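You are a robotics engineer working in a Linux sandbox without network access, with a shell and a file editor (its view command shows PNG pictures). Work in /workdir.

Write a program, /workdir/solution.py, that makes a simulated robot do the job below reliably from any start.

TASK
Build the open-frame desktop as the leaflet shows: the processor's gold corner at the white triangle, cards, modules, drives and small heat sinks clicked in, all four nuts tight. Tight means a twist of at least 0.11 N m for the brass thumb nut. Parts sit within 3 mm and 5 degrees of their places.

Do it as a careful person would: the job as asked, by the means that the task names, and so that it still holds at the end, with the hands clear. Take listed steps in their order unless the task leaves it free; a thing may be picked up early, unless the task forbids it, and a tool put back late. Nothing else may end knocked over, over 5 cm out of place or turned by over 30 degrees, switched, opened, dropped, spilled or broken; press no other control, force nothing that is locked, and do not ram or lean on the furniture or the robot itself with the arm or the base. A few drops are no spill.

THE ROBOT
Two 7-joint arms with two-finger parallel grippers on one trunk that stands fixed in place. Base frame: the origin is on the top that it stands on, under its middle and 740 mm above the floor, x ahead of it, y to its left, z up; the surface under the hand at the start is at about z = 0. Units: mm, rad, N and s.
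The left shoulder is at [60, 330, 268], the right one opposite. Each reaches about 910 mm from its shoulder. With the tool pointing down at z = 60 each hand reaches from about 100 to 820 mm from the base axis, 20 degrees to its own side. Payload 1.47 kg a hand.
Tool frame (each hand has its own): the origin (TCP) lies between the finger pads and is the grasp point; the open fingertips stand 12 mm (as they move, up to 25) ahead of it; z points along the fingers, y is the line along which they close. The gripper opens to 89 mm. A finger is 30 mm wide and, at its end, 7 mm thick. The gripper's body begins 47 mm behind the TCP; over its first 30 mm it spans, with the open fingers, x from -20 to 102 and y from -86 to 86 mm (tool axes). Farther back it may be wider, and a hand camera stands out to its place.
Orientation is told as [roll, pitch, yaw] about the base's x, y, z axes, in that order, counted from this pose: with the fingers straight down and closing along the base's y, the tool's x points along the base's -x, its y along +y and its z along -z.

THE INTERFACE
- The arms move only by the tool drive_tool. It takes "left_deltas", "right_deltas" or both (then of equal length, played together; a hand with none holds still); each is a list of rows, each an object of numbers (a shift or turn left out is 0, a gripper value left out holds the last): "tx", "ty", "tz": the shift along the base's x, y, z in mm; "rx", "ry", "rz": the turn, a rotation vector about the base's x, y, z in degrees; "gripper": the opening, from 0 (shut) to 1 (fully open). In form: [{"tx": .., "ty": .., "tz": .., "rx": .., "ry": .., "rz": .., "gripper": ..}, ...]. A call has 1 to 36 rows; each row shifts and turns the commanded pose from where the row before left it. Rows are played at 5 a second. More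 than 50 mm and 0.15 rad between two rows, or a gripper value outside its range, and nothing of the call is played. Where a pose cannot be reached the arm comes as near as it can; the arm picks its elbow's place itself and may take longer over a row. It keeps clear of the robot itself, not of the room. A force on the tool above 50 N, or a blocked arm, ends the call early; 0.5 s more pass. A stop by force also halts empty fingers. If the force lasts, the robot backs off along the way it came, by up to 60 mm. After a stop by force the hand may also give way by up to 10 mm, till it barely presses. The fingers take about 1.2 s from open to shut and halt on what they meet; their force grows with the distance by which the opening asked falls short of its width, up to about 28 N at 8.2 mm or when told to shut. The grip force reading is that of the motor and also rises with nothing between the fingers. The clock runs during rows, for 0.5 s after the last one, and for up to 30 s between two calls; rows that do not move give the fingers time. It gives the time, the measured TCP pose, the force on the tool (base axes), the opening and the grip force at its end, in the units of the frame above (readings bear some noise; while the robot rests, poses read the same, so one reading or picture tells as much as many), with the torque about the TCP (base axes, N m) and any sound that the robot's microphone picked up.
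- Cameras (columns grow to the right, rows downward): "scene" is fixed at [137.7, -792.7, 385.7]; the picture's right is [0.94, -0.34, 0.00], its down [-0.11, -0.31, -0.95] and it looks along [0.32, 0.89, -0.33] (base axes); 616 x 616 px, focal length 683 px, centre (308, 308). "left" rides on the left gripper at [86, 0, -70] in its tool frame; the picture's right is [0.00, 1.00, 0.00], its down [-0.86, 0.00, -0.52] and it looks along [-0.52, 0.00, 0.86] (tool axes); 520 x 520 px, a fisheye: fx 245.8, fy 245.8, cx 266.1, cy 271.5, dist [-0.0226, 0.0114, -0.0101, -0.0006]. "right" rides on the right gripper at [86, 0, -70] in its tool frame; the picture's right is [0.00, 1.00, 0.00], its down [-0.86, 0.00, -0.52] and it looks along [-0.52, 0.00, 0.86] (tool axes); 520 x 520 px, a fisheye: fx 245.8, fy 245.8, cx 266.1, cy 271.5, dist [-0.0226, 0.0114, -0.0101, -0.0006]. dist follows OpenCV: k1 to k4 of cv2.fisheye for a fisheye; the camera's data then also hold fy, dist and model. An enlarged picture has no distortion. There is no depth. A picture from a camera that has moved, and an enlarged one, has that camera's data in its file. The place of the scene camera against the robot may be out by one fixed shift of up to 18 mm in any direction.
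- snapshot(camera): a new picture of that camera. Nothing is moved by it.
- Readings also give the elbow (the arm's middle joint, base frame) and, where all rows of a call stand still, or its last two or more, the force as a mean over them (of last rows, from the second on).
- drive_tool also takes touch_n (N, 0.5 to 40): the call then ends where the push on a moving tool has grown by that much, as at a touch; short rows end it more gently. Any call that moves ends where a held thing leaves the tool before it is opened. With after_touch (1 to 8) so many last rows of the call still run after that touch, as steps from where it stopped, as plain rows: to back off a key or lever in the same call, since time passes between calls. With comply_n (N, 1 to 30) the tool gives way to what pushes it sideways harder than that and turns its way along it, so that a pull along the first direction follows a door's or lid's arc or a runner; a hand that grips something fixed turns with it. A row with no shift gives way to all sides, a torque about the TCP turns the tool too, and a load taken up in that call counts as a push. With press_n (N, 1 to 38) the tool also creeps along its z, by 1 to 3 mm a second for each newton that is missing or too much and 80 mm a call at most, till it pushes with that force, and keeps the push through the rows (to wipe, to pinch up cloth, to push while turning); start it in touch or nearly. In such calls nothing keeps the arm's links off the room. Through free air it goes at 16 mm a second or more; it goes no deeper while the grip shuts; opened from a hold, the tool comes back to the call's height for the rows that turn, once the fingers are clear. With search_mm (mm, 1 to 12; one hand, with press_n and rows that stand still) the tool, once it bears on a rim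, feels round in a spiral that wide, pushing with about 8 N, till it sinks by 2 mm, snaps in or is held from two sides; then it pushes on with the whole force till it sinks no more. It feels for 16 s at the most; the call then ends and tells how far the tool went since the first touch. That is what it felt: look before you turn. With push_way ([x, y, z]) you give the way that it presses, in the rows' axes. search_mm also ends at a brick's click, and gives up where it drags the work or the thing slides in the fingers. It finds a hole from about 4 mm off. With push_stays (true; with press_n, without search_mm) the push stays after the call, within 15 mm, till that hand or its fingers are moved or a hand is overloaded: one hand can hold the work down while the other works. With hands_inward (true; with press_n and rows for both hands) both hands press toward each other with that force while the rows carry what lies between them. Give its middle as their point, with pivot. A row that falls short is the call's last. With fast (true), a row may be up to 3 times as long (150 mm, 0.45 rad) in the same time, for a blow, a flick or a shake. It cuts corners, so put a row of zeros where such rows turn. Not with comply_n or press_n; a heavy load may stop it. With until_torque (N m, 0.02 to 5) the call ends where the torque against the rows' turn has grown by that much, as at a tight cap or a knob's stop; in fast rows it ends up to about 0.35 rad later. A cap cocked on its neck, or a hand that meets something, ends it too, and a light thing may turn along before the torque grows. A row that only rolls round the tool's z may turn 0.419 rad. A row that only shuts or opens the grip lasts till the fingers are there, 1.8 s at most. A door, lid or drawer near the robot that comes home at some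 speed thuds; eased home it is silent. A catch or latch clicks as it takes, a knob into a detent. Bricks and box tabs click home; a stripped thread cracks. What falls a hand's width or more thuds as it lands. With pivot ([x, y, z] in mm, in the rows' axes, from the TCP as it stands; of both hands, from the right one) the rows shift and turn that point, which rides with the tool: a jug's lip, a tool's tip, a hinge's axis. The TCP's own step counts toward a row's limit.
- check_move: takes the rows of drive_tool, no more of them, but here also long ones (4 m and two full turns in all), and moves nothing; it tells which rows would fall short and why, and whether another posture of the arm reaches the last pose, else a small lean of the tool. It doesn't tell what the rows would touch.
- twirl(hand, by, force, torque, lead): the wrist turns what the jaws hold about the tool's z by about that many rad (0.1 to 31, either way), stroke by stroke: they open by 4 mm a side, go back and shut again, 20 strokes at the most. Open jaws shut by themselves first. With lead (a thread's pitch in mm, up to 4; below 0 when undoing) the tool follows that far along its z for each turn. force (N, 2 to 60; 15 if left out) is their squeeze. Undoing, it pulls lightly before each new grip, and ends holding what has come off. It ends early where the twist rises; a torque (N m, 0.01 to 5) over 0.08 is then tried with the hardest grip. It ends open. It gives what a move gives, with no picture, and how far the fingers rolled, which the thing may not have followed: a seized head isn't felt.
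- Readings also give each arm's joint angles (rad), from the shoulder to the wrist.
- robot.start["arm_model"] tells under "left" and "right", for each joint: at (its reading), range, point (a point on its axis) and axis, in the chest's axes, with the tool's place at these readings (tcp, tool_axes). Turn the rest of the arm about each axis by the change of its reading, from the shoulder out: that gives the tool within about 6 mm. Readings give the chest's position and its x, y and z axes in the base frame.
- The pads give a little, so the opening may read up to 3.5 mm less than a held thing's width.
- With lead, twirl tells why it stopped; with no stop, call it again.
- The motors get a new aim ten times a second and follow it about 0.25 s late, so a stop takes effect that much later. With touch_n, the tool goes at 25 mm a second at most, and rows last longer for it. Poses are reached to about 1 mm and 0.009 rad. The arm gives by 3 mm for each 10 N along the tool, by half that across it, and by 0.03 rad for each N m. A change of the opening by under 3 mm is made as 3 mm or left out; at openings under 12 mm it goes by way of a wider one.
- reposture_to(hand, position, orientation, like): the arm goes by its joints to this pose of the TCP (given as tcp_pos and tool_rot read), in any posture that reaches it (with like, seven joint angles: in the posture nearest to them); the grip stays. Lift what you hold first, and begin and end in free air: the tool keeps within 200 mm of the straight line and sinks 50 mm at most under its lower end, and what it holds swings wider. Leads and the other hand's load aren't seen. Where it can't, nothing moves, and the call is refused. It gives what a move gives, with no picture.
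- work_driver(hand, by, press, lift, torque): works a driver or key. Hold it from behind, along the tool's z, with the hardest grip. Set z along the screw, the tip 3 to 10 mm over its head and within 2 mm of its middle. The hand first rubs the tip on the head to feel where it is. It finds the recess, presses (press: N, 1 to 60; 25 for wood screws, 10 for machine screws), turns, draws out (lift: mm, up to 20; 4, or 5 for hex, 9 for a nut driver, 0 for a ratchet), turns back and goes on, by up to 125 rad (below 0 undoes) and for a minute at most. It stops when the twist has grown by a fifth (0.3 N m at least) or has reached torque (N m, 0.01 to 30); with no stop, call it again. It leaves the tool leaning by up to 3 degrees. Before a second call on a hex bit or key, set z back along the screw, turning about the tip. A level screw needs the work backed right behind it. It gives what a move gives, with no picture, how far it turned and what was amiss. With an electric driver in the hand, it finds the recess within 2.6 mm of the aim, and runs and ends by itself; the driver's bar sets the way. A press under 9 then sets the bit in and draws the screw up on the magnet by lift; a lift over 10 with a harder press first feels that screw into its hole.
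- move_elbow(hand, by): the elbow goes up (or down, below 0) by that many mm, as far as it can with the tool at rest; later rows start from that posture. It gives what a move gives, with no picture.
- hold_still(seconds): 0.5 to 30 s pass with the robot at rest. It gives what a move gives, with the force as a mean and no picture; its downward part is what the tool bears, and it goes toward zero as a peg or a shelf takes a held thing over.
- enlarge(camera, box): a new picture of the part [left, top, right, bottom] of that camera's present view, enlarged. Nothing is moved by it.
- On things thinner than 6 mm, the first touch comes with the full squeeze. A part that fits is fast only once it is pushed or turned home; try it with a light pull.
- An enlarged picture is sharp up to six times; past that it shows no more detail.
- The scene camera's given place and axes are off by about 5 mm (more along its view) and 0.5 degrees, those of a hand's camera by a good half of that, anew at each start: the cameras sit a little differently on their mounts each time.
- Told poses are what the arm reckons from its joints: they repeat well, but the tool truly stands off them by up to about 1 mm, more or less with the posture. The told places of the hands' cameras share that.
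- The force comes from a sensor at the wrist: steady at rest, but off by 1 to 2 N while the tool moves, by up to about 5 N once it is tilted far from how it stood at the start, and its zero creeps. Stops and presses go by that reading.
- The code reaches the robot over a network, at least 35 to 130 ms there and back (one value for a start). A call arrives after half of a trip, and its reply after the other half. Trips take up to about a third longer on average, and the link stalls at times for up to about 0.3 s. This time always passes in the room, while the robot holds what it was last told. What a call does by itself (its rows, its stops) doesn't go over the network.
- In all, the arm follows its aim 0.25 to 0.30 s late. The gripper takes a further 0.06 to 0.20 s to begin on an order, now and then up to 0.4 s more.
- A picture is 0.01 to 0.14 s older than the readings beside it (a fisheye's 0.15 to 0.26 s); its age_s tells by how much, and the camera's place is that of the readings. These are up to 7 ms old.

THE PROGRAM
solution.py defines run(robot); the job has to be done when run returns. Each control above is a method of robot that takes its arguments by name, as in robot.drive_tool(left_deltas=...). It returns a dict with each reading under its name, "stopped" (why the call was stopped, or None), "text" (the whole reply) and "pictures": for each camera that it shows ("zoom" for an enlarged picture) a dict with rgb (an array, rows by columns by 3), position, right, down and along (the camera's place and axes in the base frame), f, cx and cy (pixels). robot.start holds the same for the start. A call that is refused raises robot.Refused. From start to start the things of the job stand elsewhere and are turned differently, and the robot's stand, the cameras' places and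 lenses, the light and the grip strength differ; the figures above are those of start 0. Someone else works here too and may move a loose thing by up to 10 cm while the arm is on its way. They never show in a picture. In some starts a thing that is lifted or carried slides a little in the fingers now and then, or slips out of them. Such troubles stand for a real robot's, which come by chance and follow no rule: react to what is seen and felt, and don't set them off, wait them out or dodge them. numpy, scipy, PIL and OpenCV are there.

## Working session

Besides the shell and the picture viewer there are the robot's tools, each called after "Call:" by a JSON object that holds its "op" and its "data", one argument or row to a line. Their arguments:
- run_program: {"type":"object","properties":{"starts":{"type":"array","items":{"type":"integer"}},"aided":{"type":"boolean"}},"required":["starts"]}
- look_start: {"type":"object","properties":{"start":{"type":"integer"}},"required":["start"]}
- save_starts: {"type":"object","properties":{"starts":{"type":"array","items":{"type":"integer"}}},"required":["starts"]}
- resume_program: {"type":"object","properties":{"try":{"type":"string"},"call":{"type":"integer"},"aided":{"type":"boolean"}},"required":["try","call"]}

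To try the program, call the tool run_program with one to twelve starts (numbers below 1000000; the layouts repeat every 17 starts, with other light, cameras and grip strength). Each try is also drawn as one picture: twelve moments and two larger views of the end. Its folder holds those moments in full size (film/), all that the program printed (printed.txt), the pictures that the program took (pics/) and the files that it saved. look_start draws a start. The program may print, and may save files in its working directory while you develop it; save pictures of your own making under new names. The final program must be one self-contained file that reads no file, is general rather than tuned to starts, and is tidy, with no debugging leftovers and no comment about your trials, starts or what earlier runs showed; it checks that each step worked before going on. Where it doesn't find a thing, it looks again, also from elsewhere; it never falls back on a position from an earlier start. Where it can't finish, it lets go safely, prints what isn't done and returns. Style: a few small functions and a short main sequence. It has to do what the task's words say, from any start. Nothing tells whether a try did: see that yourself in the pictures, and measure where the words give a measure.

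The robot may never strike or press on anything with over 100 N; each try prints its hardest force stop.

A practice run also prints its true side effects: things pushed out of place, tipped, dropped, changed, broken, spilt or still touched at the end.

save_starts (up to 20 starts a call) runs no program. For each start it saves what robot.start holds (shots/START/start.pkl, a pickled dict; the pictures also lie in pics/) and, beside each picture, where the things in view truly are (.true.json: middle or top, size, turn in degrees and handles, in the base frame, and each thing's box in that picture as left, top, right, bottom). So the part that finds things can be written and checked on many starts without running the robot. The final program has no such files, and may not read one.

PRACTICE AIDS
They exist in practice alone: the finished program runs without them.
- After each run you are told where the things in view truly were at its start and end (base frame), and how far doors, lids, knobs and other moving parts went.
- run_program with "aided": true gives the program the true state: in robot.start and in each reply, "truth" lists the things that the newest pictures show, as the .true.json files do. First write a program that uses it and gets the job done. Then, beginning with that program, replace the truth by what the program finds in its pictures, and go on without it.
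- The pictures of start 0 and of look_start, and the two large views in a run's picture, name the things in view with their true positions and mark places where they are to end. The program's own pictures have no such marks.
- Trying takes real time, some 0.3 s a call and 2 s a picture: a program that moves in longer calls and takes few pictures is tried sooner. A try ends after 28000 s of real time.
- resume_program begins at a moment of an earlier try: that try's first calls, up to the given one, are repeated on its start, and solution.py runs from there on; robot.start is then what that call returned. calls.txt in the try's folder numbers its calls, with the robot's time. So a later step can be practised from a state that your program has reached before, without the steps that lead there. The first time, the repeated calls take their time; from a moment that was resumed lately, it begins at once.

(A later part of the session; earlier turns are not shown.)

```bash
cd /workdir; cat src/i_find.py src/j_plan.py; cat devlog.py exp.py off.py lg.py ov.py
```

```text
# ---------------------------------------------------------------- finding things

WHOLE_TABLE = np.array([330, 110]), 600
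SURE = 0.24  # the quality of a fit from which on a thing counts as seen


def sweep(bench):
    """Views of the whole table."""
    views = []
    for y, x in itertools.product(np.linspace(bench.left - 110, -330, 5), (130, 320, 510)):
        with contextlib.suppress(Trouble):
            views.append(bench.look(ring((x, y, 0), 175), 400))
    return views


def views_round(bench, points, distance, count):
    """Views of the points from different sides."""
    views = []
    for _ in range(count):
        views.append(bench.look(points, distance, views))
    return views


def search(bench, thing, views, around, radius):
    """The most likely place of a thing near around, and its quality."""
    walls = [(bench.walls, np.eye(4))]
    if isinstance(thing, Rack):
        known, middle = bench.sights(thing, *bench.parts) + walls, thing.stock.middle
        return best_of(fit(thing.stocked, place @ pose(middle, turn * Z) @ pose(-middle), showing(views, placed(place, middle)),
                           np.array([3, 3, 0.3, 0.003, 0.003, 0.04]), known, finest=0.35) for turn in (0, np.pi)
                       for place, _ in hunt(thing.stock, UPRIGHT, views, around, radius + 60, known, floors=(8, 8))[:3])
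    if not isinstance(thing, Part):
        known, spin = [(bench.frame.shape, bench.frame.place)] if thing is bench.leaflet else [], 0.25 if thing is bench.leaflet else np.pi
        return best_of(hunt(thing.shape, UPRIGHT, views, around, radius, known, spin=spin)[0] for _ in range(2))
    return search_part(bench, thing, views, around, radius)


def search_part(bench, part, views, around, radius):
    """Tries the places where a part should be, and then the ways in which it may stand or lie near around."""
    grounds = [*bench.racks, bench.frame] if part.strayed else bench.racks
    known, under = bench.sights(part, *grounds) + [(bench.walls, np.eye(4))], [(ground.shape, ground.place) for ground in grounds]
    solid, finds = bench.bodies(part, *bench.parts), []

    def credit(places):
        return np.clip(1.8 + part.body.at(places).clearance(solid, 0) / 5, 0.2, 1)

    def hunted(rests, *leeway):
        return hunt(part.shape, rests, views, around, radius, known, under, *leeway, credit=credit)[0]

    def tried(place, spread):
        return fit(part.shape, place, showing(views, placed(place, part.shape.middle)), np.array(spread), known + under)

    if part.local is not None and radius < 50:
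        finds.append(tried(part.place, [2, 2, 1, 0.03, 0.03, 0.04]))
    if part.home and np.linalg.norm(placed(part.home[0].place, np.array(part.home[1]))[:2] - around[:2]) < 1.5 * radius:
        finds.append(tried(part.home[0].place @ pose(part.home[1]), [1.2, 1.2, 0.4, 0.04, 0.04, 0.02]))
        if finds[-1][1] > SURE and not part.strayed:
            return finds[-1]
    if part.strayed:
        finds += [hunted([rest], 0.5, floors) for rest in TUMBLED for floors in ((0, 9), (10, 45))]
    elif part.home:
        finds += [hunted(UPRIGHT, 0.15, (0, 9)), hunted(part.lying or UPRIGHT, 0.3, (0, 9))]
    else:
        finds.append(hunted(UPRIGHT + part.lying, 0, (0, 0), np.pi / len(part.seats)))
    return best_of(finds)


def locate(bench, thing):
    """Finds a thing from close by: where it was last seen, else round there, else anywhere on the table."""
    best = (thing.place, 0.0), []
    for widening in range(4):
        with contextlib.suppress(Trouble):
            if widening == 1:
                thing.put(search(bench, thing, views_round(bench, ring(thing.middle, 170), 400, 2), thing.middle, 150)[0])
            elif widening:
                thing.put(search(bench, thing, sweep(bench), *WHOLE_TABLE)[0])
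            views = views_round(bench, thing.outline(14), max(260, 190 + thing.shape.radius), 2)
            best = max(best, (search(bench, thing, views, thing.middle, 22), views), key=lambda found: found[0][1])
        (place, quality), views = best
        if quality > SURE - 0.025 * widening:
            thing.put(place)
            return views
    thing.put(place)
    raise Trouble(f"the {thing.name} was not found")


def calibrate(bench, arm):
    """Finds how the arm's camera sits on its mount, from views of the frame with the hand turned four ways."""
    frame = bench.frame
    middle = placed(frame.place, np.array([-45.0, 0, BOARD]))
    bearing = np.arctan2(*(middle - arm.foot)[1::-1])
    views = []
    for heading in (50, 135, 225, 310):
        with contextlib.suppress(Trouble):
            views.append(bench.look(ring(middle, 135), 280, heading=bearing + heading * DEG, arms=[arm]))
    if len(views) < 2:
        return 0.0
    place, quality = fit(frame.shape, frame.place, views, np.array([5, 5, 0.5, 0.002, 0.002, 0.02]),
                         mount_spread=np.array([3, 3, 3, 0.005, 0.005, 0.005]))
    if quality > 0.2:
        frame.put(place)
    else:
        arm.mount[:] = np.eye(4)
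    return quality


def find_parts(bench, views):
    """Finds the parts, big ones first. Doubtful ones are looked for again among the rest."""
    doubtful = {part: (None, -1) for part in sorted(bench.parts, key=lambda part: -part.shape.radius)}
    for needed in (0.32, 0.3, 0.25, -1):
        for part in list(doubtful):
            doubtful[part] = best_of([doubtful[part], search(bench, part, views, *WHOLE_TABLE)])
            if doubtful[part][1] > needed:
                part.put(doubtful.pop(part)[0])


def survey(bench):
    """Calibrates the cameras, and finds the walls and every thing."""
    views = [arm.first_view for arm in bench.arms]
    bench.frame.put(search(bench, bench.frame, views, np.array([330, 130]), 200)[0])
    for arm in bench.arms:
        if calibrate(bench, arm) < 0.2:
            locate(bench, bench.frame)
            calibrate(bench, arm)
    leaflet = search(bench, bench.leaflet, views, np.array([620, 100]), 200)
    bench.leaflet.put(leaflet[0])
    bench.unknown = bench.unknown[[0, 2]]
    views = sweep(bench)
    bench.leaflet.put(best_of([leaflet, search(bench, bench.leaflet, views, bench.leaflet.middle, 120)])[0])
    bench.set_walls(table_edge(views, 0, bench.leaflet.place[0, 3] + 120), table_edge(views, 1, bench.left - 40) + 6)
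    for rack in bench.racks:
        rack.put(search(bench, rack, views, *WHOLE_TABLE)[0])
        views += locate(bench, rack)
    find_parts(bench, views)
    bench.unknown = Boxes.of([(195, 400, -40, 200, 0, 60)]).at(bench.racks[0].place)
# ---------------------------------------------------------------- choosing grips

APPROACH = 65.0  # how far short of a grip the hand stops to look
LIFT = 60.0
HOVER = 40.0  # how far above its seat's mouth a part stops
HANDOVER = 3.0  # the cost of passing a part to the other hand


def kinds_of(tools, costs):
    """The usable grips from the cheapest on, the cheapest one of each way of turning the hand, and each grip's way."""
    order = np.argsort(costs)[:np.isfinite(costs).sum()]
    _, firsts, kinds = np.unique(tools[order, :3, :3].round(2) + 0, axis=0, return_index=True, return_inverse=True)
    return order, order[firsts], kinds.ravel()


def usable(bench, arm, part, grips, place, stops_of, most_lean):
    """The cost of each grip with the part at a place, infinite where the arm cannot use it, and the postures to arrive in."""
    scene, tools = bench.scene(arm, part, parked=True), place @ grips.tools
    lean = np.arccos(np.clip(-tools[:, 2, 2], -1, 1))
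    upright, gaps, joints = (lean < most_lean) & np.isfinite(grips.costs), np.zeros(len(tools)), np.zeros((len(tools), 7))
    gaps[upright] = grips[upright].clearance(place, scene)
    costs = np.where(gaps > 0.8, grips.costs + 1.5 / np.maximum(gaps, 0.8) + 3 * (lean / most_lean) ** 1.5, np.inf)
    order, firsts, kinds = kinds_of(tools, costs)
    if len(order):
        postures, found = arm.postures(stops_of(tools[firsts]), hand_boxes(30), scene, 5)
        costs[order] += np.where(found, strain(postures), np.inf)[kinds]
        joints[order] = postures[kinds]
    return Grips(grips.tools, grips.widths, costs), joints


def at_pick(bench, arm, part, grips):
    return usable(bench, arm, part, grips, part.place, lambda tools: [backed(tools, APPROACH), tools, raised(tools, LIFT)], 80 * DEG)


def at_seat(bench, arm, part, grips):
    """The cost of setting the part in with each grip, the best of its seats for that, and the postures to arrive in."""
    def stops(tools):
        return [raised(tools, part.depth + HOVER), tools, backed(tools, APPROACH), *(tools @ pose(turn=roll * Z) for roll in part.rolls)]

    options = [usable(bench, arm, part, grips, bench.frame.place @ seat, stops, part.most_lean) for seat in part.seats]
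    costs, joints = np.array([option.costs for option, _ in options]), np.array([joints for _, joints in options])
    best, off_centre = costs.argmin(0), np.linalg.norm(placed(grips.tools, 15 * Z)[:, :2], axis=1)
    return costs.min(0) + off_centre / 30, part.seats[best], joints[best, np.arange(len(best))]


def handed_on(part, grips):
    """The part's grips with the cost of taking it over from one of the given grips, and from which."""
    firsts = kinds_of(grips.tools, grips.costs)[1]
    givers = firsts[np.argsort(grips.costs[firsts] + RNG.random(len(firsts)))[:30]]
    costs = np.full((len(givers), len(part.grips.costs)), np.inf)
    for row, giver in zip(costs, givers):
        apart = part.grips.tools[:, :3, 2] @ grips.tools[giver, :3, 2] < 0.3
        gaps = part.grips[apart].clearance(np.eye(4), hand_boxes(grips.widths[giver], SLACK).at(grips.tools[giver]))
        row[apart] = np.where(gaps > 2, grips.costs[giver] + HANDOVER + 4 / np.maximum(gaps, 2), np.inf)
    return Grips(part.grips.tools, part.grips.widths, part.grips.costs + costs.min(0)), givers[costs.argmin(0)]


def choose(bench, part, options):
    """From pairs of an arm and its possible grips: the best arm, and the grips by which the part goes from hand to hand."""
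    best, least = None, np.inf
    stages = [(arm, [grips], []) for arm, grips in options]
    for first, layers, links in stages:
        if np.isfinite(layers[-1].costs).any():
            costs = at_seat(bench, first.other if len(links) % 2 else first, part, layers[-1])[0]
            if costs.min() < least:
                chain = [np.argmin(costs + 0.1 * RNG.random(len(costs)))]
                for link in links[::-1]:
                    chain.insert(0, link[chain[0]])
                best, least = (first, [layer[[k]] for layer, k in zip(layers, chain)]), costs.min()
            if len(links) < 2 and layers[-1].costs.min() + HANDOVER + 2 < least:
                takers, link = handed_on(part, layers[-1])
                stages.append((first, layers + [takers], links + [link]))
    if best is None:
        raise Trouble(f"no grip gets the {part.name} into its place")
    return best


def meeting(bench, giver, part, grip):
    """Postures of both arms in which the giver shows the part, and the other hand stands ready for the grip."""
    taker, count = giver.other, 3000
    places = pose(RNG.uniform((220, -150, 130), (450, 200, 320), (count, 3)), Rotation.random(count, RNG).as_rotvec())
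    gives, takes = places @ inv(part.local), places @ grip.tools[0]
    natural = sum(tools[:, :3, 2] @ unit(np.array([100, -arm.foot[1], -400])) for arm, tools in ((giver, gives), (taker, takes)))
    chosen = np.argsort(-natural)[:120]
    gives, takes, scene = gives[chosen], takes[chosen], bench.scene(giver, parked=True)
    give_joints, given = giver.postures([gives, backed(gives, APPROACH)], giver.hand(), scene, 20)
    take_joints, taken = taker.postures([backed(takes, APPROACH), takes], hand_boxes(grip.widths[0], SLACK),
                                        bench.scene(taker, part, parked=True), 20)
    closed = taker.solve(takes, take_joints, rounds=8)[0]
    room = np.minimum(giver.boxes(give_joints).clearance(taker.link_boxes(closed)),
                      giver.link_boxes(give_joints).clearance(taker.boxes(closed)))
    costs = np.where(given & taken & (room > 15), strain(give_joints) + strain(take_joints) + places[chosen, 2, 3] / 200, np.inf)
    if np.isinf(costs.min()):
        raise Trouble(f"the hands cannot meet at the {part.name}")
    return give_joints[costs.argmin()], take_joints[costs.argmin()]
"""logging wrappers used only while developing"""
import pickle,time,sys,os,functools,numpy as np,cv2
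sys.path.insert(0,'/workdir')
LOG=open('dev.txt','w'); N=[0]; T0=time.time(); TRUTH={}; ROBOT=[None]; FITS=[]; JOINTS=False
def log(*a): print(*a,file=LOG,flush=True)
def r(x,n=1): return (np.round(np.asarray(x,float),n)+0).tolist()
class Spy:
    def __init__(s,robot): pickle.dump(robot.start,open('start.pkl','wb')); s._r=robot; s.start=robot.start; s.Refused=robot.Refused; s.last=None
    def __getattr__(s,name):
        f=getattr(s._r,name)
        def g(**k):
            N[0]+=1
            try: rep=f(**k)
            except s.Refused as e: log(N[0],name,'REFUSED',e); raise
            for t in rep.get('truth') or []: TRUTH.setdefault(t['name'],[]).append((N[0],t))
            if name not in('enlarge','snapshot'):
                s.last=rep; opts={a:b for a,b in k.items() if not a.endswith('_deltas') and a not in('like','position','orientation')}
                side=k.get('hand') or ('left' if 'left_deltas' in k else 'right' if 'right_deltas' in k else None)
                rows=k.get(str(side)+'_deltas'); d=''
                if rows: d='%dx'%len(rows)+str({a:round(b*(1 if a=='gripper' else len(rows)),2) for a,b in rows[0].items() if abs(b)>.004 or a=='gripper'})
                extra={a:b for a,b in rep.items() if b and 'joints allow' not in a and not a.startswith(('left','right','chest','stopped in','hardest')) and a not in('text','pictures','time','truth','stops so far','head pan, tilt')}
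                if 'stopped' in extra: extra['stopped']=extra['stopped'].split(':',1)[-1][:55]
                if side: log(' ',N[0],'t%.0f'%rep['time'],name[:5],side[0],d.replace("'",''),str(opts).replace("'",''),'->',r(rep[side+'_tcp_pos']),'F',r(rep[side+'_contact_force']),'g',rep[side+'_finger_gap'],extra or '',*(['J',r(rep[side+'_joint angles'],2),'E',r(rep[side+'_elbow'],0)] if name=='twirl' or 'blocked' in str(rep['stopped']) or JOINTS else []))
                if name=='twirl' or 'search_mm' in k or (rep.get('heard') and rep['heard']!='snap'): log('     TEXT',' | '.join(l for l in rep['text'].split('\n') if not l.startswith(('left_','right_','chest','time')))[:600])
            return rep
        return g
def near(name,p):
    c=[t['centre'] for n,t in TRUTH.get(name,TRUTH.get('brass '+name,[]))[-12:]]
    return r(min((p-np.array(x) for x in c),key=np.linalg.norm)) if c else ''
def install(G):
    fit0=G['fit']; depth=[0]
    def wrap(name,show=None):
        f=G[name]
        @functools.wraps(f)
        def g(*a,**k):
            t0=time.time(); depth[0]+=1
            try: out=f(*a,**k)
            except G['Trouble'] as e: log(name,'TROUBLE',e); raise
            finally: depth[0]-=1
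            if show: log(name,show(a,k,out),'(%.1fs)'%(time.time()-t0))
            return out
        G[name]=g
    wrap('search',lambda a,k,o:'%s r%d q%.2f at %s up %s err %s'%(a[1].name,a[4],o[1],r(G['placed'](o[0],a[1].shape.middle)),r(o[0][2,:3],2),near(a[1].name,G['placed'](o[0],a[1].shape.middle))))
    wrap('calibrate',lambda a,k,o:'%s q%.2f %s'%(a[1].side,o,r(G['step_between'](np.eye(4),a[1].mount)*[1,1,1,1e3,1e3,1e3])))
    wrap('choose',lambda a,k,o:'%s %s %s'%(a[1].name,o[0].side,[(r(g.widths[0]),r(g.tools[0,:3,3],0),r(g.tools[0,:3,2],2),r(g.costs[0])) for g in o[1]]))
    for n in('locate','meeting','take','offer','lay_down'): wrap(n)
    wrap('press_home',lambda a,k,o:'PRESSED %s'%o); wrap('screw_down',lambda a,k,o:'SCREWED %s from %.1f'%(o,a[1]))
    m0=G['measure']
    def measure(thing,view,spread,wide,others,axes=np.eye(4),stretch=0.):
        shape,guess=thing.shape,thing.place; out=m0(thing,view,spread,wide,others,axes,stretch); who=sys._getframe(1).f_code.co_name
        c=G['pose'](shape.middle); d=G['step_between'](guess@c,out[0]@c); R=axes[:3,:3]; v=view
        log('  fit',who,'#%d'%N[0],'q%.2f'%out[1],'d',r(d[:3]@R,2),r(d[3:]@R*57.3),'f%d'%v.lens['f'],'err',near(thing.name,(out[0]@c)[:3,3]))
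        os.makedirs('ov',exist_ok=True)
        im=(255*(v.rgb/255)**.7).astype(np.uint8); p=G['placed'](out[0],shape.edges[0]); p=p[v.sees(p,[(shape,out[0])]+list(others))]
        u=np.rint(v.pixels(p)).astype(int); im[u[:,1],u[:,0]]=im[u[:,1]+1,u[:,0]]=im[u[:,1],u[:,0]+1]=(255,0,255); cv2.imwrite('ov/%04d_%s.jpg'%(N[0],who),im[:,:,::-1])
        pickle.dump(dict(solids=shape.solids,guess=guess,out=out,spread=spread,axes=axes,others=[(s.solids,p) for s,p in others],views=[pack(v)]),open('ov/%04d_%s.pkl'%(N[0],who),'wb'))
        return out
    G['measure']=measure
def install_work(G):
    i0,h0,s0,f0=G['install'],G['height_above'],G['survey'],G['find_parts']
    def install(bench,part):
        k=bench.parts.index(part); log('=====',k,part.name); save_state(bench,k); i0(bench,part)
        log('RESULT',part.done); failed=not part.done; part.done=True
        if failed:
            print('FAILED',part.name)
            for a in bench.arms:
                if a.held: a.lose(); a.open_to(89)
    def height_above(bench,part,seat):
        d=G['step_between'](bench.frame.place@seat,part.place); log('HEIGHT',sys._getframe(1).f_code.co_name[:4],r(d[:3]@bench.frame.place[:3,:3],1)); return h0(bench,part,seat)
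    def survey(bench): s0(bench); save_state(bench,'survey'); log('walls',bench.back,bench.left)
    def find_parts(bench,views): save_views(views,'views.pkl'); f0(bench,views)
    def say(*a): log('SAY',*a); print(*a)
    G.update(install=install,height_above=height_above,survey=survey,find_parts=find_parts,print=say)
def save_state(b,tag):
    things=[b.frame,b.leaflet,*b.racks,*b.parts]; bases=things+list(b.arms)
    pickle.dump(dict(n=N[0],walls=(b.back,b.left),unknown=(b.unknown.poses,b.unknown.half,b.unknown.radius),arms=[(a.mount,a.tint,a.aim,a.first_view.lens) for a in b.arms],
      things=[(t.name,t.local,bases.index(t.base) if t.base else None,(getattr(t,'done',False),getattr(t,'strayed',False))) for t in things]),open('state_%s.pkl'%tag,'wb')); log('STATE',tag,'call',N[0],'real %.0f'%(time.time()-T0))
def load_state(G,b,path):
    s=pickle.load(open(path,'rb')); things=[b.frame,b.leaflet,*b.racks,*b.parts]; bases=things+list(b.arms); N[0]=s['n']
    b.set_walls(*s['walls']); b.unknown=G['Boxes'](*s['unknown'])
    for a,(m,g,aim,_) in zip(b.arms,s['arms']): a.mount[:]=m; a.aim=aim
    for t,(n,l,k,done) in zip(things,s['things']): t.local=l; t.base=None if k is None else bases[k]; t.done,t.strayed=done
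def resume(G,robot,run,tag):
    s=int(run.split('start')[1]); st=pickle.load(open(f'/workdir/shots/{s%17}/start.pkl','rb')) if not os.path.exists(f'/workdir/runs/{run}/start.pkl') else pickle.load(open(f'/workdir/runs/{run}/start.pkl','rb'))
    now=robot.start; robot.start=st; b=G['Bench'](robot); pickle.dump(st,open('start.pkl','wb'))
    rep=robot._r.hold_still(seconds=0.5) 
    for a in b.arms: a.read(rep)
    log('resumed',[r(a.joints,2) for a in b.arms])
    load_state(G,b,f'/workdir/runs/{run}/state_{tag}.pkl'); N[0]+=1
    return b
def pack(v): return dict(jpg=cv2.imencode('.png',v.rgb)[1],lens=v.lens,told=v.told,mount=v.mount.copy(),gains=v.gains,riders=[(s.solids,p) for s,p in v.riders])
def save_views(views,name): pickle.dump([pack(v) for v in views],open(name,'wb'))
import sys; sys.path.insert(0,'/workdir')
import devlog
_run=run
def run(robot):
    devlog.install(globals()); devlog.install_work(globals())
    _run(devlog.Spy(robot))
"""offline benches: live(run) from a try's pictures, old(s) from the stored layouts"""
from dev import *
import os,types,functools
from core import *
import core as C
def truth(s):
    T={}
    for f in glob.glob(f'/workdir/shots/{s%17}/pics/*.true.json'):
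        for t in json.load(open(f))['things']: T[t['name'],tuple(t['centre'])]=t
    for t in data(s%17)['truth'].values(): T[t['name'],tuple(t['centre'])]=t
    return list(T.values())
def err(T,p,place): return min([np.linalg.norm(placed(place,p.shape.middle)-t['centre']) for t in T if t['name'].endswith(p.name)] or [-1])
def bench_of(st): return Bench(types.SimpleNamespace(start=st))
def live(run,first=8,last=27):
    b=bench_of(pickle.load(open(f'/workdir/runs/{run}/start.pkl','rb'))); s=pickle.load(open(f'/workdir/runs/{run}/state_survey.pkl','rb'))
    b.set_walls(*s['walls'])
    for a,(m,g,_,_) in zip(b.arms,s['arms']): a.mount[:]=m
    for t,(n,l,k,d) in zip([b.frame,b.leaflet,*b.racks],s['things']): t.local=l
    calls=[l.split() for l in open(f'/workdir/runs/{run}/dev.txt') if ' repos ' in l]; V=[]
    for f in sorted(glob.glob(f'/workdir/runs/{run}/pics/*zoom*.png')):
        n=int(os.path.basename(f).split('_')[0])
        if n>s['n']: continue
        side=[c[3] for c in calls if int(c[0])<n][-1]; a=b.arms[side=='r']; V.append((n,View(load(f),a.mount,a.gains))); a.gains=V[-1][1].gains
    return b,[v for n,v in sorted(V,key=lambda x:x[0])][first:last]
def old(s):
    M=mounts(); D=data(s); b=bench_of(pickle.load(open(f'/workdir/shots/{s}/start.pkl','rb'))); L=pickle.load(open(f'/workdir/data/lay{s}.pkl','rb'))
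    for t,p in zip([b.frame,b.leaflet,*b.racks],L): t.put(p)
    V=[View(r[1],M[s,r[0]].copy(),riders=[(hand_shape(89),r[3])]) for r in D['survey']]
    b.set_walls(table_edge(V,0,b.leaflet.place[0,3]+120),table_edge(V,1,b.left-40)+6)
    return b,V
_sh={}
def shp(sol):
    k=pickle.dumps([r.round(2).tolist() for c,r in sol[:3]]+[len(sol)])
    if k not in _sh: _sh[k]=Shape([(c.replace('metal','steel'),r) for c,r in sol])
    return _sh[k]
def unpack(d):
    v=View.__new__(View); v.rgb=cv2.imdecode(d['jpg'],1); v.lens=d['lens']; v.told=d['told']; v.mount=d['mount']; v.gains=d['gains']; v.riders=[(shp(s),p) for s,p in d['riders']]; return v
def surveyed(s,racks=True):
    run=glob.glob(f'/workdir/runs/01[67]_start{s%17+17}')[0]
    b=bench_of(pickle.load(open(f'{run}/start.pkl','rb'))); st=pickle.load(open(f'{run}/state_survey.pkl','rb')); b.set_walls(*st['walls'])
    for a,(m,g,_,_) in zip(b.arms,st['arms']): a.mount[:]=m
    for t,(n,l,k,d) in zip([b.frame,b.leaflet,*(b.racks if racks else [])],st['things']): t.local=l
    return b,rebalance(b,[unpack(d) for d in pickle.load(open(f'{run}/views.pkl','rb'))])
def mosaic(V,x0=-50,x1=720,y0=-520,y1=740,s=1.,z=0):
    U,W=np.meshgrid(np.arange(y1,y0,-1/s),np.arange(x1,x0,-1/s)); P=np.stack([W,U,0*U+z],-1); best=np.full(U.shape,1e9); out=np.zeros(U.shape+(3,))
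    for v in V:
        px=v.pixels(P); c=np.linalg.norm((P-v.camera[:3,3])[...,:2],axis=-1)+1e6*~v.shows(P)+3e5*(px[...,1]>v.lens['cy']+.42*v.lens['f']); m=(c<best)&(c<1e6); out[m]=v.colours(px)[m]; best[m]=c[m]
    return out.clip(0,255).astype(np.uint8)
def rebalance(b,V):
    for v in V:
        a=min(b.arms,key=lambda a:np.abs(a.mount-v.mount).max()); v.gains=a.tint*table_gains(v.rgb*a.tint,.08)[1]
    return V
@functools.lru_cache()
def bench_at(run,tag='survey'):
    b=bench_of(pickle.load(open(f'/workdir/runs/{run}/start.pkl','rb'))); s=pickle.load(open(f'/workdir/runs/{run}/state_{tag}.pkl','rb'))
    things=[b.frame,b.leaflet,*b.racks,*b.parts]; bases=things+list(b.arms); b.set_walls(*s['walls']); b.unknown=Boxes(*s['unknown'])
    for a,(m,*_) in zip(b.arms,s['arms']): a.mount[:]=m
    for t,(n,l,k,done) in zip(things,s['things']): t.local=l; t.base=None if k is None else bases[k]
    return b
def stored(run,k,who=None):
    t=[x for x in open(f'/workdir/runs/{run}/dev.txt').read().split('=====')[1:] if x.split()[0]==str(k)][0]; out=[]
    for w,n in re.findall(r'fit (\w+) #(\d+)',t):
        if who and w not in who: continue
        d=pickle.load(open(f'/workdir/runs/{run}/ov/{int(n):04d}_{w}.pkl','rb')); d['views']=rebalance(bench_at(run),[unpack(v) for v in d['views']]); d['others']=[(shp(s),p) for s,p in d['others']]; d['who']=w; d['n']=int(n); out.append(d)
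    return out
def crop(v,S,T,size=260,g=.8,ov=False):
    u=v.pixels(placed(T,S.corners)); c=(u.max(0)+u.min(0))/2; h=int(min(260,np.ptp(u,axis=0).max()*.58))
    im=cv2.getRectSubPix(overlay(v,[(S,T)],g=g) if ov else gam((v.rgb*v.gains).clip(0,255),g),(2*h,2*h),tuple(c.tolist())); return cv2.resize(im,(size,size),interpolation=cv2.INTER_AREA)
"""lg.py RUN [part indices] [-v] [-b]: compact view of dev.txt (-b: only parts with trouble)"""
import sys,re,glob
verbose='-v' in sys.argv; idx=[int(a) for a in sys.argv[2:] if a[0]!='-']
for f in sorted(glob.glob(f'/workdir/runs/{sys.argv[1]}{"" if "start" in sys.argv[1] else "*"}/dev.txt')):
  print('##',f.split('/')[-2])
  for t in open(f).read().split('=====')[1:]:
    L=t.splitlines(); out=[]; k=int(L[0].split()[0])
    if idx and k not in idx: continue
    if '-b' in sys.argv and 'SAY' not in t.replace('SAY The desk','') and 'RESULT True' in t and 'heard\': \'t' not in t: continue
    if verbose:
        print('\n'.join(l[:200].replace(', ',',').replace("the force on the tool changed by as much as was asked;",'touch') for l in L if (not ' repos ' in l or 'stopped' in l or 'heard' in l) and ' hold_ ' not in l)); continue
    for l in L[1:]:
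        w=l.split()
        if l.startswith('STATE'): out.append('@'+w[3])
        elif l.startswith('  fit'): out.append('%s%s:%.1f'%({'take':'T','check_hold':'h','check_frame':'f'}.get(w[1],'s'),w[3][2:],sum(x*x for x in eval(re.search(r'd (\[.*?\])',l).group(1)))**.5))
        elif l.startswith('search') and 'TROUBLE' not in l: out.append('S'+re.search(r'r(\d+) q(\S+)',l).group(1)+'q'+re.search(r' q\d(\S+)',l).group(1))
        elif l.startswith('choose') and 'TROUBLE' not in l: m=re.search(r'(left|right) (\[.*\])',l); g=eval(m.group(2)); out.append(m.group(1)[0].upper()+str([x[0] for x in g]).replace(' ','')) if g[0][3] else None
        elif l.startswith('HEIGHT'): z='z%s'%eval(re.search(r'\[.*?\]',l).group(0))[2]; out.append(z) if z!=out[-1] else None
        elif l.startswith(('press_home','screw_down')) and 'TROUBLE' not in l: out.append(w[1][0]+w[2][0])
        elif l.startswith(('SAY','RESULT F')): out.append('{'+l.split(': ')[-1][:70]+'}')
        elif 'heard' in l and 'TEXT' not in l: out.append('<'+re.search(r"'heard': '(.*?)'",l).group(1)+'>')
        elif 'search_mm' in l: out.append('~')
        elif 'passed its limit' in l or 'left the' in l or 'REFUSED' in l or 'blocked' in l: out.append('!'+l.strip()[:12]+l[-50:])
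    print(L[0].strip()[:9],*out)
"""ov.py COLS run:part:who[:k] ... or run:n,n ; SIZE env"""
import sys,glob,cv2,re,os
from util import *
ims=[]; S=int(os.environ.get('S',390))
for a in sys.argv[2:]:
    run,*rest=a.split(':')
    if len(rest)==1: ns=rest[0].split(',')
    else:
        t=[x for x in open(f'runs/{run}/dev.txt').read().split('=====')[1:] if x.split()[0]==rest[0]][0]; al=re.findall(r'fit (\w+) #(\d+)',t)
        ns=[al[int(k)][1] for k in rest[1].split(',')]
    for n in ns:
        f=glob.glob(f'runs/{run}/ov/{int(n):04d}_*.jpg')[0]; im=cv2.resize(cv2.imread(f)[:,:,::-1],(S,S),interpolation=cv2.INTER_AREA); cv2.putText(im,run.split('_')[1][5:]+' '+f.split('/')[-1][:-4],(3,14),0,.5,(255,255,0)); ims.append(im)
save('v/a.png',tile(ims,int(sys.argv[1])))
```

```bash
cd /workdir; python3 lg.py 018_start34; python3 lg.py 018_start36 -b; python3 lg.py 018_start44 -b | cut -c1-700; ls runs | tail -8; ls runs/018_start44; cat util.py dev.py | head -80
```

```text
## 018_start34
0 process @89 S22q.53 L[30.6] T.52:2.3 h.34:0.9 h.27:0.7 f.30:1.8 h.30:0.9 f.23:0.5 z6.7 z1.3 z0.3
1 chipset @127 S22q.54 L[34.0] T.65:1.3 h.56:0.2 h.42:0.5 f.48:0.3 h.38:0.4 f.42:0.2 z6.3 z2.0 ~ z0.5 <snap> z-1.8
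2 regulat @170 S22q.69 L[22.0,56.0] T.64:0.5 h.53:1.0 h.31:0.8 T.47:2.2 h.52:0.8 h.45:0.5 f.25:2.2 h.30:0.2 f.24:0.2 z6.4 z0.0 <snap> z-1.2
3 process @232 S22q.64 L[60.0] T.44:0.5 h.39:0.8 h.48:0.4 f.30:1.9 h.46:0.3 f.26:0.2 z52.9 z-1.4
4 cooler  @268 S22q.60 L[60.0] T.43:1.7 h.40:0.5 h.45:0.2 f.29:0.3 h.41:0.3 f.26:0.2 z27.1 z-1.4
5 thumb n @305 S22q.89 L[17.6] T.58:1.2 h.61:0.6 h.59:0.7 f.19:0.7 h.57:0.4 f.20:1.5 z12.4 z5.4 ST
6 thumb n @347 S22q.65 R[17.6] T.67:0.5 h.55:1.3 h.27:0.2 f.32:1.8 h.26:0.5 f.31:0.1 z11.4 z3.1 ST
7 thumb n @390 S22q.89 L[17.6] T.60:2.0 h.58:0.5 h.57:0.3 f.53:1.6 h.57:0.1 f.51:0.5 z11.8 z2.9 z2.8 ST
8 thumb n @433 S22q.87 L[17.6] T.59:1.7 h.59:0.7 h.60:0.8 f.46:0.4 h.57:0.3 f.50:0.2 z11.6 z2.7 ST
9 memory  @475 S22q.60 L[6.6] T.57:0.6 h.54:0.4 h.39:0.8 f.43:0.6 h.40:0.2 f.39:0.2 z6.5 z-0.6 <snap> z-1.7
10 memory @512 S22q.59 L[6.6] T.57:0.6 h.53:0.5 h.42:0.3 f.41:1.0 h.39:0.2 f.23:0.3 z5.6 z-0.1 z0.1 <snap> PT
11 power  @565 S22q.67 R[52.0,13.0] T.48:0.4 h.37:0.8 h.40:1.4 T.46:2.6 h.29:0.8 h.33:0.7 f.51:0.7 h.32:0.4 f.45:0.9 z9.1 z6.6 ~ z4.2 z4.5 ~ z4.4 z4.7 {the power module does not go in} h.35:0.3 h.34:0.3 f.56:0.3 h.32:0.5 f.51:0.8 z8.7 z5.4 ~ z3.4 z3.7 ~ z3.7 z3.9 {the power module does not go in} S22q.52 L[13.0] T.47:1.9 h.31:0.6 h.33:0.5 f.53:0.2 h.33:0.1 f.53:0.6 z9.1 z4.6 ~ z3.3 z3.4 ~ z1.6 z0.2 <snap> PT
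12 flash  @704 S22q.41 L[6.2] T.51:1.4 h.33:0.5 h.35:0.5 f.46:0.4 h.32:0.5 f.44:0.5 z6.3 <snap> z-0.8
13 coin c @739 S22q.47 L[3.2] T.54:0.8 h.00:0.0 h.24:1.1 f.48:0.5 h.19:0.6 f.51:0.4 z9.2 z1.5 <snap> z-2.5
14 networ @778 S22q.52 L[22.5,10.6] T.46:0.5 h.47:0.5 h.30:0.8 T.61:2.5 h.42:0.7 h.47:1.1 f.48:1.9 h.49:0.3 f.39:0.2 z8.5 z0.3 <snap> PT
15 graphi @864 S22q.67 L[15.4] T.67:0.6 h.58:0.6 h.62:0.3 f.20:2.5 h.61:0.7 f.16:0.4 z9.1 z3.2 ~ z-0.4 z-0.7 <snap> PT
16 orange @925 S22q.50 R[11.6] T.62:0.3 h.46:0.5 h.27:1.0 f.54:1.6 h.23:0.9 f.53:0.3 z24.4 z18.0 ~ z-0.2 z0.2 <snap> z-1.7
17 teal d @965 S22q.47 R[11.6] T.48:0.4 h.35:0.6 h.29:0.6 f.42:0.4 h.24:0.8 f.40:0.4 z24.2 z15.8 ~ z-2.4 <snap> z-3.9
18 purple @1005 S22q.43 R[11.6] T.41:0.3 h.36:0.2 h.32:0.2 f.44:0.9 h.27:0.2 f.44:0.3 z24.0 z19.2 ~ z0.5 <snap> z-1.5 {SAY The desktop is built.}
## 018_start36
2 regulat @187 S22q.44 R[22.0,56.0] T.49:0.7 h.44:1.5 h.40:0.4 T.23:1.4 h.16:0.9 h.11:0.4 f.22:1.5 h.09:0.4 f.22:0.3 z6.6 z1.8 ~ z-0.8 z-1.8 PF PF {the regulator heat sink is not home} S22q.46 L[56.0,16.0] T.26:1.8 h.47:0.4 h.49:0.3 T.45:5.7 h.40:0.8 h.28:0.7 f.25:2.5 h.29:0.4 f.24:0.3 z6.1 z0.7 <snap> z-0.7
15 graphi @915 S22q.57 L[47.7,15.4] T.55:0.4 h.52:1.7 h.45:0.8 T.66:3.8 h.67:1.9 h.58:0.9 f.23:2.2 h.58:0.2 f.14:0.3 z9.0 z-0.9 z-1.5 PF PF {the graphics card is not home} S22q.54 L[15.4] T.64:0.9 h.60:0.3 h.60:0.7 f.26:1.5 h.58:0.6 f.15:0.4 z9.4 z-0.5 z-0.6 <snap> PT
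18 purple @1169 S22q.43 R[11.6] T.59:1.9 h.17:1.0 h.11:1.5 f.45:0.8 h.14:1.2 f.42:0.4 z25.4 z25.1 ~ z18.6 ~ z15.7 z15.8 {the purple disk drive does not go in} h.14:0.8 h.13:0.5 f.42:0.3 h.15:2.1 f.40:0.3 z33.5 z33.6 ~ z14.8 ~ z13.9 {the purple disk drive does not go in} S22q.44 L[11.6] T.45:0.2 h.24:2.1 h.24:1.9 f.40:2.5 h.28:1.4 f.38:0.3 z23.3 z1.1 <snap> z-0.6 {SAY The desktop is built.}
## 018_start44
1 chipset @128 S22q.69 R[34.0] T.64:0.8 {the fingers missed the chipset heat sink} S22q.61 R[34.0] T.64:0.5 h.53:0.4 h.29:1.0 f.37:0.1 h.21:0.3 f.31:0.5 z5.7 z-0.9 <snap> z-2.3
12 flash  @621 S22q.64 R[6.2] T.55:0.9 h.12:1.9 h.14:1.6 f.06:0.8 h.30:5.1 f.08:0.2 z40.6 z39.6 ~ z34.7 z36.7 ~ z38.5 z39.1 {the flash module does not go in} h.33:1.0 h.11:0.8 f.07:0.2 h.18:20.4 f.10:0.2 z62.8 z63.0 ~ z67.0 z65.7 ~ z65.5 z65.6 {the flash module does not go in} S22q.63 L[6.2] T.30:1.5 {the fingers missed the flash module} S22q.60 R[22.8] !705 t1732 retop); the commanded pose is now the measured one'} !take TROUBLE stop); the commanded pose is now the measured one {the force on the tool passed its limit at 81 N (the readings are from } S22q.55 R[22.8] !713 t1770 retop); the commanded pose is now the measured one'} !take TROUBLE stop); the commanded pose is now the measured one
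13 coin c @733 S22q.04 S150q.55 S22q.48 L[20.0] T.01:0.8 {the coin cell is no longer where it was} S22q.54 L[3.2] T.61:2.4 {the fingers missed the coin cell} S22q.44 L[3.2] T.61:7.4 {the coin cell is no longer where it was} S22q.49 L[3.2] T.48:0.5 {the fingers missed the coin cell} S22q.41 L[3.2] T.57:8.6 {the coin cell is no longer where it was} S22q.60 L[3.2] T.45:0.5 {the fingers missed the coin cell} S22q.39 R[3.2] T.50:9.7 {the coin cell is no longer where it was} {RESULT False}
17 teal d @1093 S22q.03 S150q.11 S22q.12 S600q.58 S22q.53 L[11.6] T.61:0.5 h.36:0.6 h.38:0.4 f.36:0.5 h.39:0.3 f.36:0.3 z23.8 z23.1 ~ z20.2 z20.1 ~ z16.2 z16.3 {the teal disk drive does not go in} h.36:7.2 h.39:0.4 f.33:2.7 h.40:0.2 f.36:1.1 z24.4 z23.7 ~ z2.7 <snap> z0.9
017_start32
017_start33
018_start34
018_start36
018_start39
018_start44
018_start46
018_start47
calls.txt
dev.txt
film
film.png
ov
pics
printed.txt
solution.py
start.pkl
state_0.pkl
state_1.pkl
state_10.pkl
state_11.pkl
state_12.pkl
state_13.pkl
state_14.pkl
state_15.pkl
state_16.pkl
state_17.pkl
state_18.pkl
state_2.pkl
state_3.pkl
state_4.pkl
state_5.pkl
state_6.pkl
state_7.pkl
state_8.pkl
state_9.pkl
state_survey.pkl
views.pkl
import json,glob,numpy as np,cv2
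def load(p):
    p=p.replace('.png','').replace('.json','')
    d=json.load(open(p+'.json')); d={k:(np.array(v) if isinstance(v,list) else v) for k,v in d.items()}
    d['rgb']=cv2.imread(p+'.png')[:,:,::-1].copy(); return d
def save(p,im): cv2.imwrite(p,np.ascontiguousarray(im[:,:,::-1]) if im.ndim==3 else im)
def project(c,P):
    P=np.asarray(P,float); R=np.array([c['right'],c['down'],c['along']]); q=(P-c['position'])@R.T
    if c.get('model')=='fisheye':
        r=np.hypot(q[...,0],q[...,1]); th=np.arctan2(r,q[...,2]); k=c['dist']
        td=th*(1+k[0]*th**2+k[1]*th**4+k[2]*th**6+k[3]*th**8); s=td/np.maximum(r,1e-9)
        return np.stack([c['cx']+c['f']*s*q[...,0],c['cy']+c['fy']*s*q[...,1]],-1)
    z=np.where(q[...,2]>1e-6,q[...,2],1e-6)
    return np.stack([c['cx']+c['f']*q[...,0]/z,c['cy']+c['f']*q[...,1]/z],-1)
def tile(ims,n):
    h=max(i.shape[0] for i in ims); w=max(i.shape[1] for i in ims)
    o=np.zeros((h*((len(ims)+n-1)//n),w*n,3),np.uint8)
    for k,i in enumerate(ims):
        if i.ndim==2: i=np.dstack([i]*3)
        o[k//n*h:k//n*h+i.shape[0],k%n*w:k%n*w+i.shape[1]]=i
    return o
def grid(im,x0,x1,y0,y1,s,step,flip=True):
    im=im.copy()
    for x in range(int(np.ceil(x0/step))*step,int(x1),step):
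        u=int(round((x-x0)*s)); im[::5,u]=(255,0,0); cv2.putText(im,str(x),(u+1,10),0,.38,(255,255,0))
    for y in range(int(np.floor(y0/step)+1)*step,int(y1)+1,step):
        v=min(int(round((y1-y)*s)),len(im)-1); im[v,::5]=(255,0,0); cv2.putText(im,str(y),(0,v-1),0,.38,(255,255,0))
    return im
def plane(c,T,axes,at,x0,x1,y0,y1,s):
    V,U=np.meshgrid(np.arange(y1,y0,-1/s),np.arange(x0,x1,1/s),indexing='ij'); P=np.full(U.shape+(3,),float(at)); P[...,axes[0]]=U; P[...,axes[1]]=V
    P=P@T[:3,:3].T+T[:3,3]; uv=project(c,P).astype(np.float32)
    return cv2.remap(c['rgb'],uv[...,0],uv[...,1],cv2.INTER_CUBIC),uv,P
def gam(im,g=.6): return (255*(im/255)**g).astype(np.uint8)
def draw_boxes(im,c,B,col=(255,0,0),k=1):
    import itertools
    S=np.array(list(itertools.product((-1,1),repeat=3))); g=np.random.default_rng(0).normal(size=(150,3)); g/=np.linalg.norm(g,axis=1)[:,None]
    for T,h,r in zip(B.poses,B.half,B.radius):
        P=((S*h)@T[:3,:3].T+T[:3,3])[:,None]+g*r
        if ((P-c['position'])@c['along']).min()<30: continue
        uv=project(c,P.reshape(-1,3))*k
        cv2.polylines(im,[cv2.convexHull(uv.astype(np.int32))],True,col,1)
"""dev helpers: parametrised models (P(..) marks in models.txt), overlay, joint refinement"""
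import re,pickle,copy,numpy as np,cv2,scipy.sparse as sp,scipy.sparse.linalg as spl
import core as C
from core import pose,inv,placed,turned,nudged,unit,DEG,X,Y,Z,View,Shape,step_between
from util import *
SRC='/workdir/src/f_models.py'
PAT=re.compile(r'P\((-?[\d.]+)\)')
def section(name):
    t=open(SRC).read(); m=re.search(r'#<'+name+r'\n(.*?)#>\n',t,re.S); return t,m
def solids(name,vals=None):
    t,m=section(name); s=m.group(1)
    v0=[float(x) for x in PAT.findall(s)]; it=iter(v0 if vals is None else vals)
    g=dict(vars(C)); exec(PAT.sub(lambda k:'(%r)'%float(next(it)),s),g); return g[name],np.array(v0)
def shape(name): return Shape(solids(name)[0])
def store(name,vals):
    t,m=section(name); it=iter(vals); s=PAT.sub(lambda k:'P(%g)'%(round(next(it),2)+0),m.group(1))
    open(SRC,'w').write(t[:m.start(1)]+s+t[m.end(1):])
def ends_of(sol): return np.concatenate([np.stack(p,1) for _,(l,h) in sol for p in ((l,np.roll(l,1,0)),(h,np.roll(h,1,0)),(l,h))])
def overlay(v,things,k=1,g=.7,col=(255,0,255)):
    im=cv2.resize(gam(v.rgb,g),None,fx=k,fy=k,interpolation=cv2.INTER_CUBIC)
    for s,T in things:
        p=placed(T,s.edges[0]); p=p[v.sees(p,things)]
        for u in v.pixels(p): 
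            u=np.rint((u+.5)*k-.5).astype(int); im[u[1],u[0]]=col
    return im
def hand(rec,gap=88.8): return (Shape([C.box('dark',*r[:6]) for r in C.finger_rows(gap)[:4]]),rec[3])
def data(s): return pickle.load(open(f'/workdir/data/s{s}.pkl','rb'))
def refine(name,groups,rounds=(1,.5,.3,.2,.15),psig=1.5,slip=(.3,.001),limit=1500,verbose=True,write=True):
    """groups: dicts with pose, views, spread (6), optional others, mount_spread; poses/mounts are updated in place"""
    sol,v0=solids(name); v=v0.copy(); n=len(v)
    for g in groups: g['state']=np.zeros(12+6*len(g['views'])); g['p0']=g['pose'].copy(); g['m0']=g['views'][0].mount.copy(); g['t0']=[w.told.copy() for w in g['views']]
    sl=np.repeat(slip,3)
    for grain in rounds:
        sol,_=solids(name,v); S=Shape(sol); E=ends_of(sol); dE=np.array([(ends_of(solids(name,v+.01*np.eye(n)[i])[0])-E)*100 for i in range(n)]).reshape(n,-1,2,3)
        blocks=[]
        for g in groups:
            R=[];TR=[]; ms=g.get('mount_spread',np.zeros(6))
            for k,w in enumerate(g['views']):
                t=C.trace(w,S,g['pose'],g.get('others',[]),grain,limit)
```

```bash
cd /workdir; python3 lg.py 018_start44 12 -v | head -24; echo; for s in 47 46; do tail -12 runs/018_start$s/dev.txt | cut -c1-220; done; grep -n "left the" -B4 runs/018_start39/dev.txt | cut -c1-220 | head -12
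```

```text
## 018_start44
 12 flash module
STATE 12 call 621 real 1849
search flash module r22 q0.64 at [500.4,-249.3,29.0] up [0.04,0.0,1.0] err [-0.6,-0.3,-1.0] (0.1s)
choose flash module right [(6.2,[0.0,0.0,54.0],[0.0,0.0,-1.0],1.1)] (0.3s)
  628 t1529 drive r 1x{gripper: 0.16} {} -> [527.4,-284.3,205.6] F [-1.8,0.1,0.4] g 13.9 
  fit take #631 q0.55 d [-0.9,-0.07,-0.02] [-0.2,1.0,-0.3] f1473 err [-1.5,-0.4,-1.0]
  632 t1533 drive r 2x{tx: 0.45,ty: -0.72,tz: -20.03,rx: -0.19,ry: 1.01,rz: -0.32} {} -> [500.8,-245.7,105.0] F [-1.8,0.4,-0.3] g 13.9 
  633 t1536 drive r 12x{tx: -0.89,ty: -2.17,tz: -44.94} {touch_n: 5} -> [499.9,-248.5,61.0] F [-1.7,0.4,0.2] g 13.9 
  634 t1538 drive r 1x{gripper: 0.0} {} -> [500.0,-248.0,61.0] F [-1.3,1.2,0.2] g 6.7 
  635 t1539 drive r 4x{tx: -0.12,ty: -0.17,tz: 15.37,rx: 0.19,ry: -0.05,rz: 0.16} {} -> [499.4,-248.1,76.2] F [-1.6,0.3,-5.8] g 8.1 
  636 t1540 drive r 3x{tz: 45.0} {} -> [499.6,-247.4,122.4] F [-1.5,0.4,-5.4] g 11.3 
  fit check_hold #638 q0.12 d [0.49,0.81,1.66] [1.4,0.0,0.2] f1022 err [-1.3,-5.4,-1.7]
choose flash module right [(11.7,[-2.0,0.0,55.0],[0.02,0.0,-1.0],0.0)] (0.0s)
  fit check_hold #642 q0.14 d [-0.13,-1.44,-0.7] [0.1,1.9,1.1] f1022 err [-2.5,-2.5,1.7]
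  fit check_frame #644 q0.06 d [0.19,-0.22,-0.77] [0.0,-0.1,0.0] f566 err 
  645 t1548 drive r 8x{tx: 1.45,ty: 0.96,tz: -33.72,rx: -1.91,ry: -0.17,rz: 1.01} {touch_n: 4} -> [213.7,8.1,127.6] F [-2.1,-1.8,-0.8] g 7.5 {'stopped': ' the force on the tool changed by as 
  fit check_hold #647 q0.30 d [0.86,1.26,4.87] [-4.1,-0.1,-0.5] f1026 err [-1.5,-1.1,-1.1]
  fit check_frame #649 q0.08 d [-0.17,0.03,0.04] [0.0,-0.1,0.0] f570 err 
  650 t1552 drive r 21x{tx: 2.82,ty: 0.32,tz: -36.78,rx: -0.1,ry: 4.27,rz: 1.58} {touch_n: 4} -> [213.7,8.8,124.8] F [-2.5,-1.5,-0.3] g 8.1 {'stopped': ' the force on the tool changed by as m
HEIGHT feel [1.6,0.1,40.6]
  651 t1554 drive r 21x{tz: -48.56} {touch_n: 4} -> [213.0,8.7,123.8] F [-1.9,-1.1,-0.4] g 8.1 {'stopped': ' touch'}
HEIGHT feel [1.1,-0.4,39.6]
  652 t1570 drive r 5x{} {press_n: 10,push_way: [0,0,-1],search_mm: 2.5} -> [210.6,7.6,118.9] F [-1.7,-5.5,1.9] g 8.1 {'the right tool went since the first touch': [-2.2,-1.2,-5.1]}

  fit take #98 q0.53 d [-0.4, 0.75, 0.0] [-0.1, 0.2, -0.2] f1480 err [-0.7, -0.1, -1.5]
  99 t193 drive r 2x{tx: -0.06, ty: 0.95, tz: -19.99, rx: -0.07, ry: 0.22, rz: -0.16} {} -> [450.0, -177.9, 87.3] F [-0.5, -0.3, -0.4] g 39.1 
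  100 t196 drive r 12x{ty: 0.22, tz: -45.0} {touch_n: 5} -> [450.1, -178.0, 43.1] F [-0.6, -0.1, -0.4] g 39.1 
  101 t197 drive r 1x{gripper: 0.0} {} -> [450.5, -178.0, 43.9] F [-0.8, -0.6, 2.4] g 31.3 
  102 t199 drive r 4x{tx: 0.23, ty: 0.22, tz: 16.33, rx: 0.15, ry: -0.1, rz: -0.03} {} -> [450.8, -177.7, 59.9] F [-0.1, -0.2, -0.6] g 31.3 
  103 t200 drive r 3x{tz: 45.0} {} -> [450.6, -177.9, 104.3] F [-0.6, -0.1, -0.6] g 31.3 
  fit check_hold #105 q0.33 d [0.24, 0.31, 1.0] [0.0, -0.6, 0.0] f1028 err [-0.1, 0.1, -0.5]
choose processor right [(32.3, [0.0, 0.0, 28.0], [0.0, 0.01, -1.0], 0.0)] (0.0s)
  106 t204 repos r  {hand: right} -> [365.8, 51.1, 134.5] F [-4.3, 3.2, 1.1] g 0.0 {'stopped': ' the held thing left the tool; the commanded pose is no', 'stopped (right hand)': 'the held thing left the tool; the command
  107 t205 repos r  {hand: right} -> [328.7, 96.1, 140.6] F [-0.3, -0.5, -0.3] g 0.0 
  108 t206 repos r  {hand: right} -> [285.2, 136.5, 146.3] F [-0.4, 0.2, -0.3] g 0.0 
  109 t207 repos r  {hand: right} -> [284.9, 136.7, 96.1] F [-0.3, -0.2, -0.2] g 0.0 
  fit take #535 q0.61 d [-0.24, 0.67, 0.0] [-0.1, -0.6, 0.1] f538 err [0.1, 0.6, 0.0]
  536 t1445 drive r 2x{tx: -0.79, ty: 1.18, tz: -20.0, rx: -0.12, ry: -0.56, rz: 0.07} {} -> [241.8, 326.8, 90.9] F [0.0, 0.0, 1.3] g 14.8 
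  537 t1448 drive r 12x{tx: 0.64, ty: 0.75, tz: -44.99} {touch_n: 5} -> [243.1, 327.7, 47.4] F [0.1, -0.1, 1.2] g 14.8 
  538 t1450 drive r 1x{gripper: 0.0} {} -> [243.2, 327.4, 47.3] F [0.1, -1.0, 1.3] g 6.6 
  539 t1451 drive r 4x{tx: 0.37, ty: 0.1, tz: 15.59, rx: 0.04, ry: -0.11, rz: -0.11} {} -> [243.9, 327.3, 62.5] F [0.1, 0.1, 0.7] g 6.6 
  540 t1452 drive r 3x{tz: 45.0} {} -> [243.9, 327.3, 107.1] F [0.2, 0.2, 0.7] g 6.6 
  fit check_hold #542 q0.46 d [-0.26, -0.22, 1.22] [0.0, -0.9, 0.0] f375 err [0.1, 0.3, -0.3]
choose memory stick right [(7.6, [0.0, 0.0, 40.0], [0.0, 0.02, -1.0], 0.0)] (0.0s)
  543 t1456 repos r  {hand: right} -> [274.2, 306.0, 129.0] F [1.7, -0.2, 2.0] g 0.0 {'stopped': ' the held thing left the tool; the commanded pose is no', 'stopped (right hand)': 'the held thing left the tool; the comma
  544 t1458 repos r  {hand: right} -> [314.5, 264.1, 160.1] F [0.2, 0.1, 1.4] g 0.0 
  545 t1459 repos r  {hand: right} -> [346.8, 216.9, 187.4] F [0.3, 0.1, 1.1] g 0.0 
  546 t1460 repos r  {hand: right} -> [346.7, 149.3, 108.1] F [0.3, -0.3, 1.3] g 0.0 
1082-  1080 t2376 drive l 2x{tx: 0.3, ty: -2.05, tz: -20.01, rx: 0.5, ry: -0.63, rz: 0.23} {} -> [495.6, -211.6, 153.2] F [0.1, 0.1, -0.3] g 19.9 
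1083-  1081 t2380 drive l 12x{tx: 0.05, ty: 0.53, tz: -45.0} {touch_n: 5} -> [494.6, -212.0, 109.3] F [-0.1, 0.1, 0.2] g 19.9 
1084-  1082 t2382 drive l 1x{gripper: 0.0} {} -> [494.6, -212.0, 109.2] F [0.2, 0.0, 0.2] g 11.5 
1085-  1083 t2383 drive l 4x{ty: -0.37, tz: 16.03, ry: 0.28} {} -> [494.7, -212.7, 125.3] F [-0.1, -0.3, -1.1] g 11.5 
1086:  1084 t2384 drive l 3x{tz: 45.0} {} -> [494.4, -212.5, 170.3] F [0.3, 0.1, -0.1] g 0.0 {'stopped': ' the held thing left the tool; the commanded pose is no'}
```

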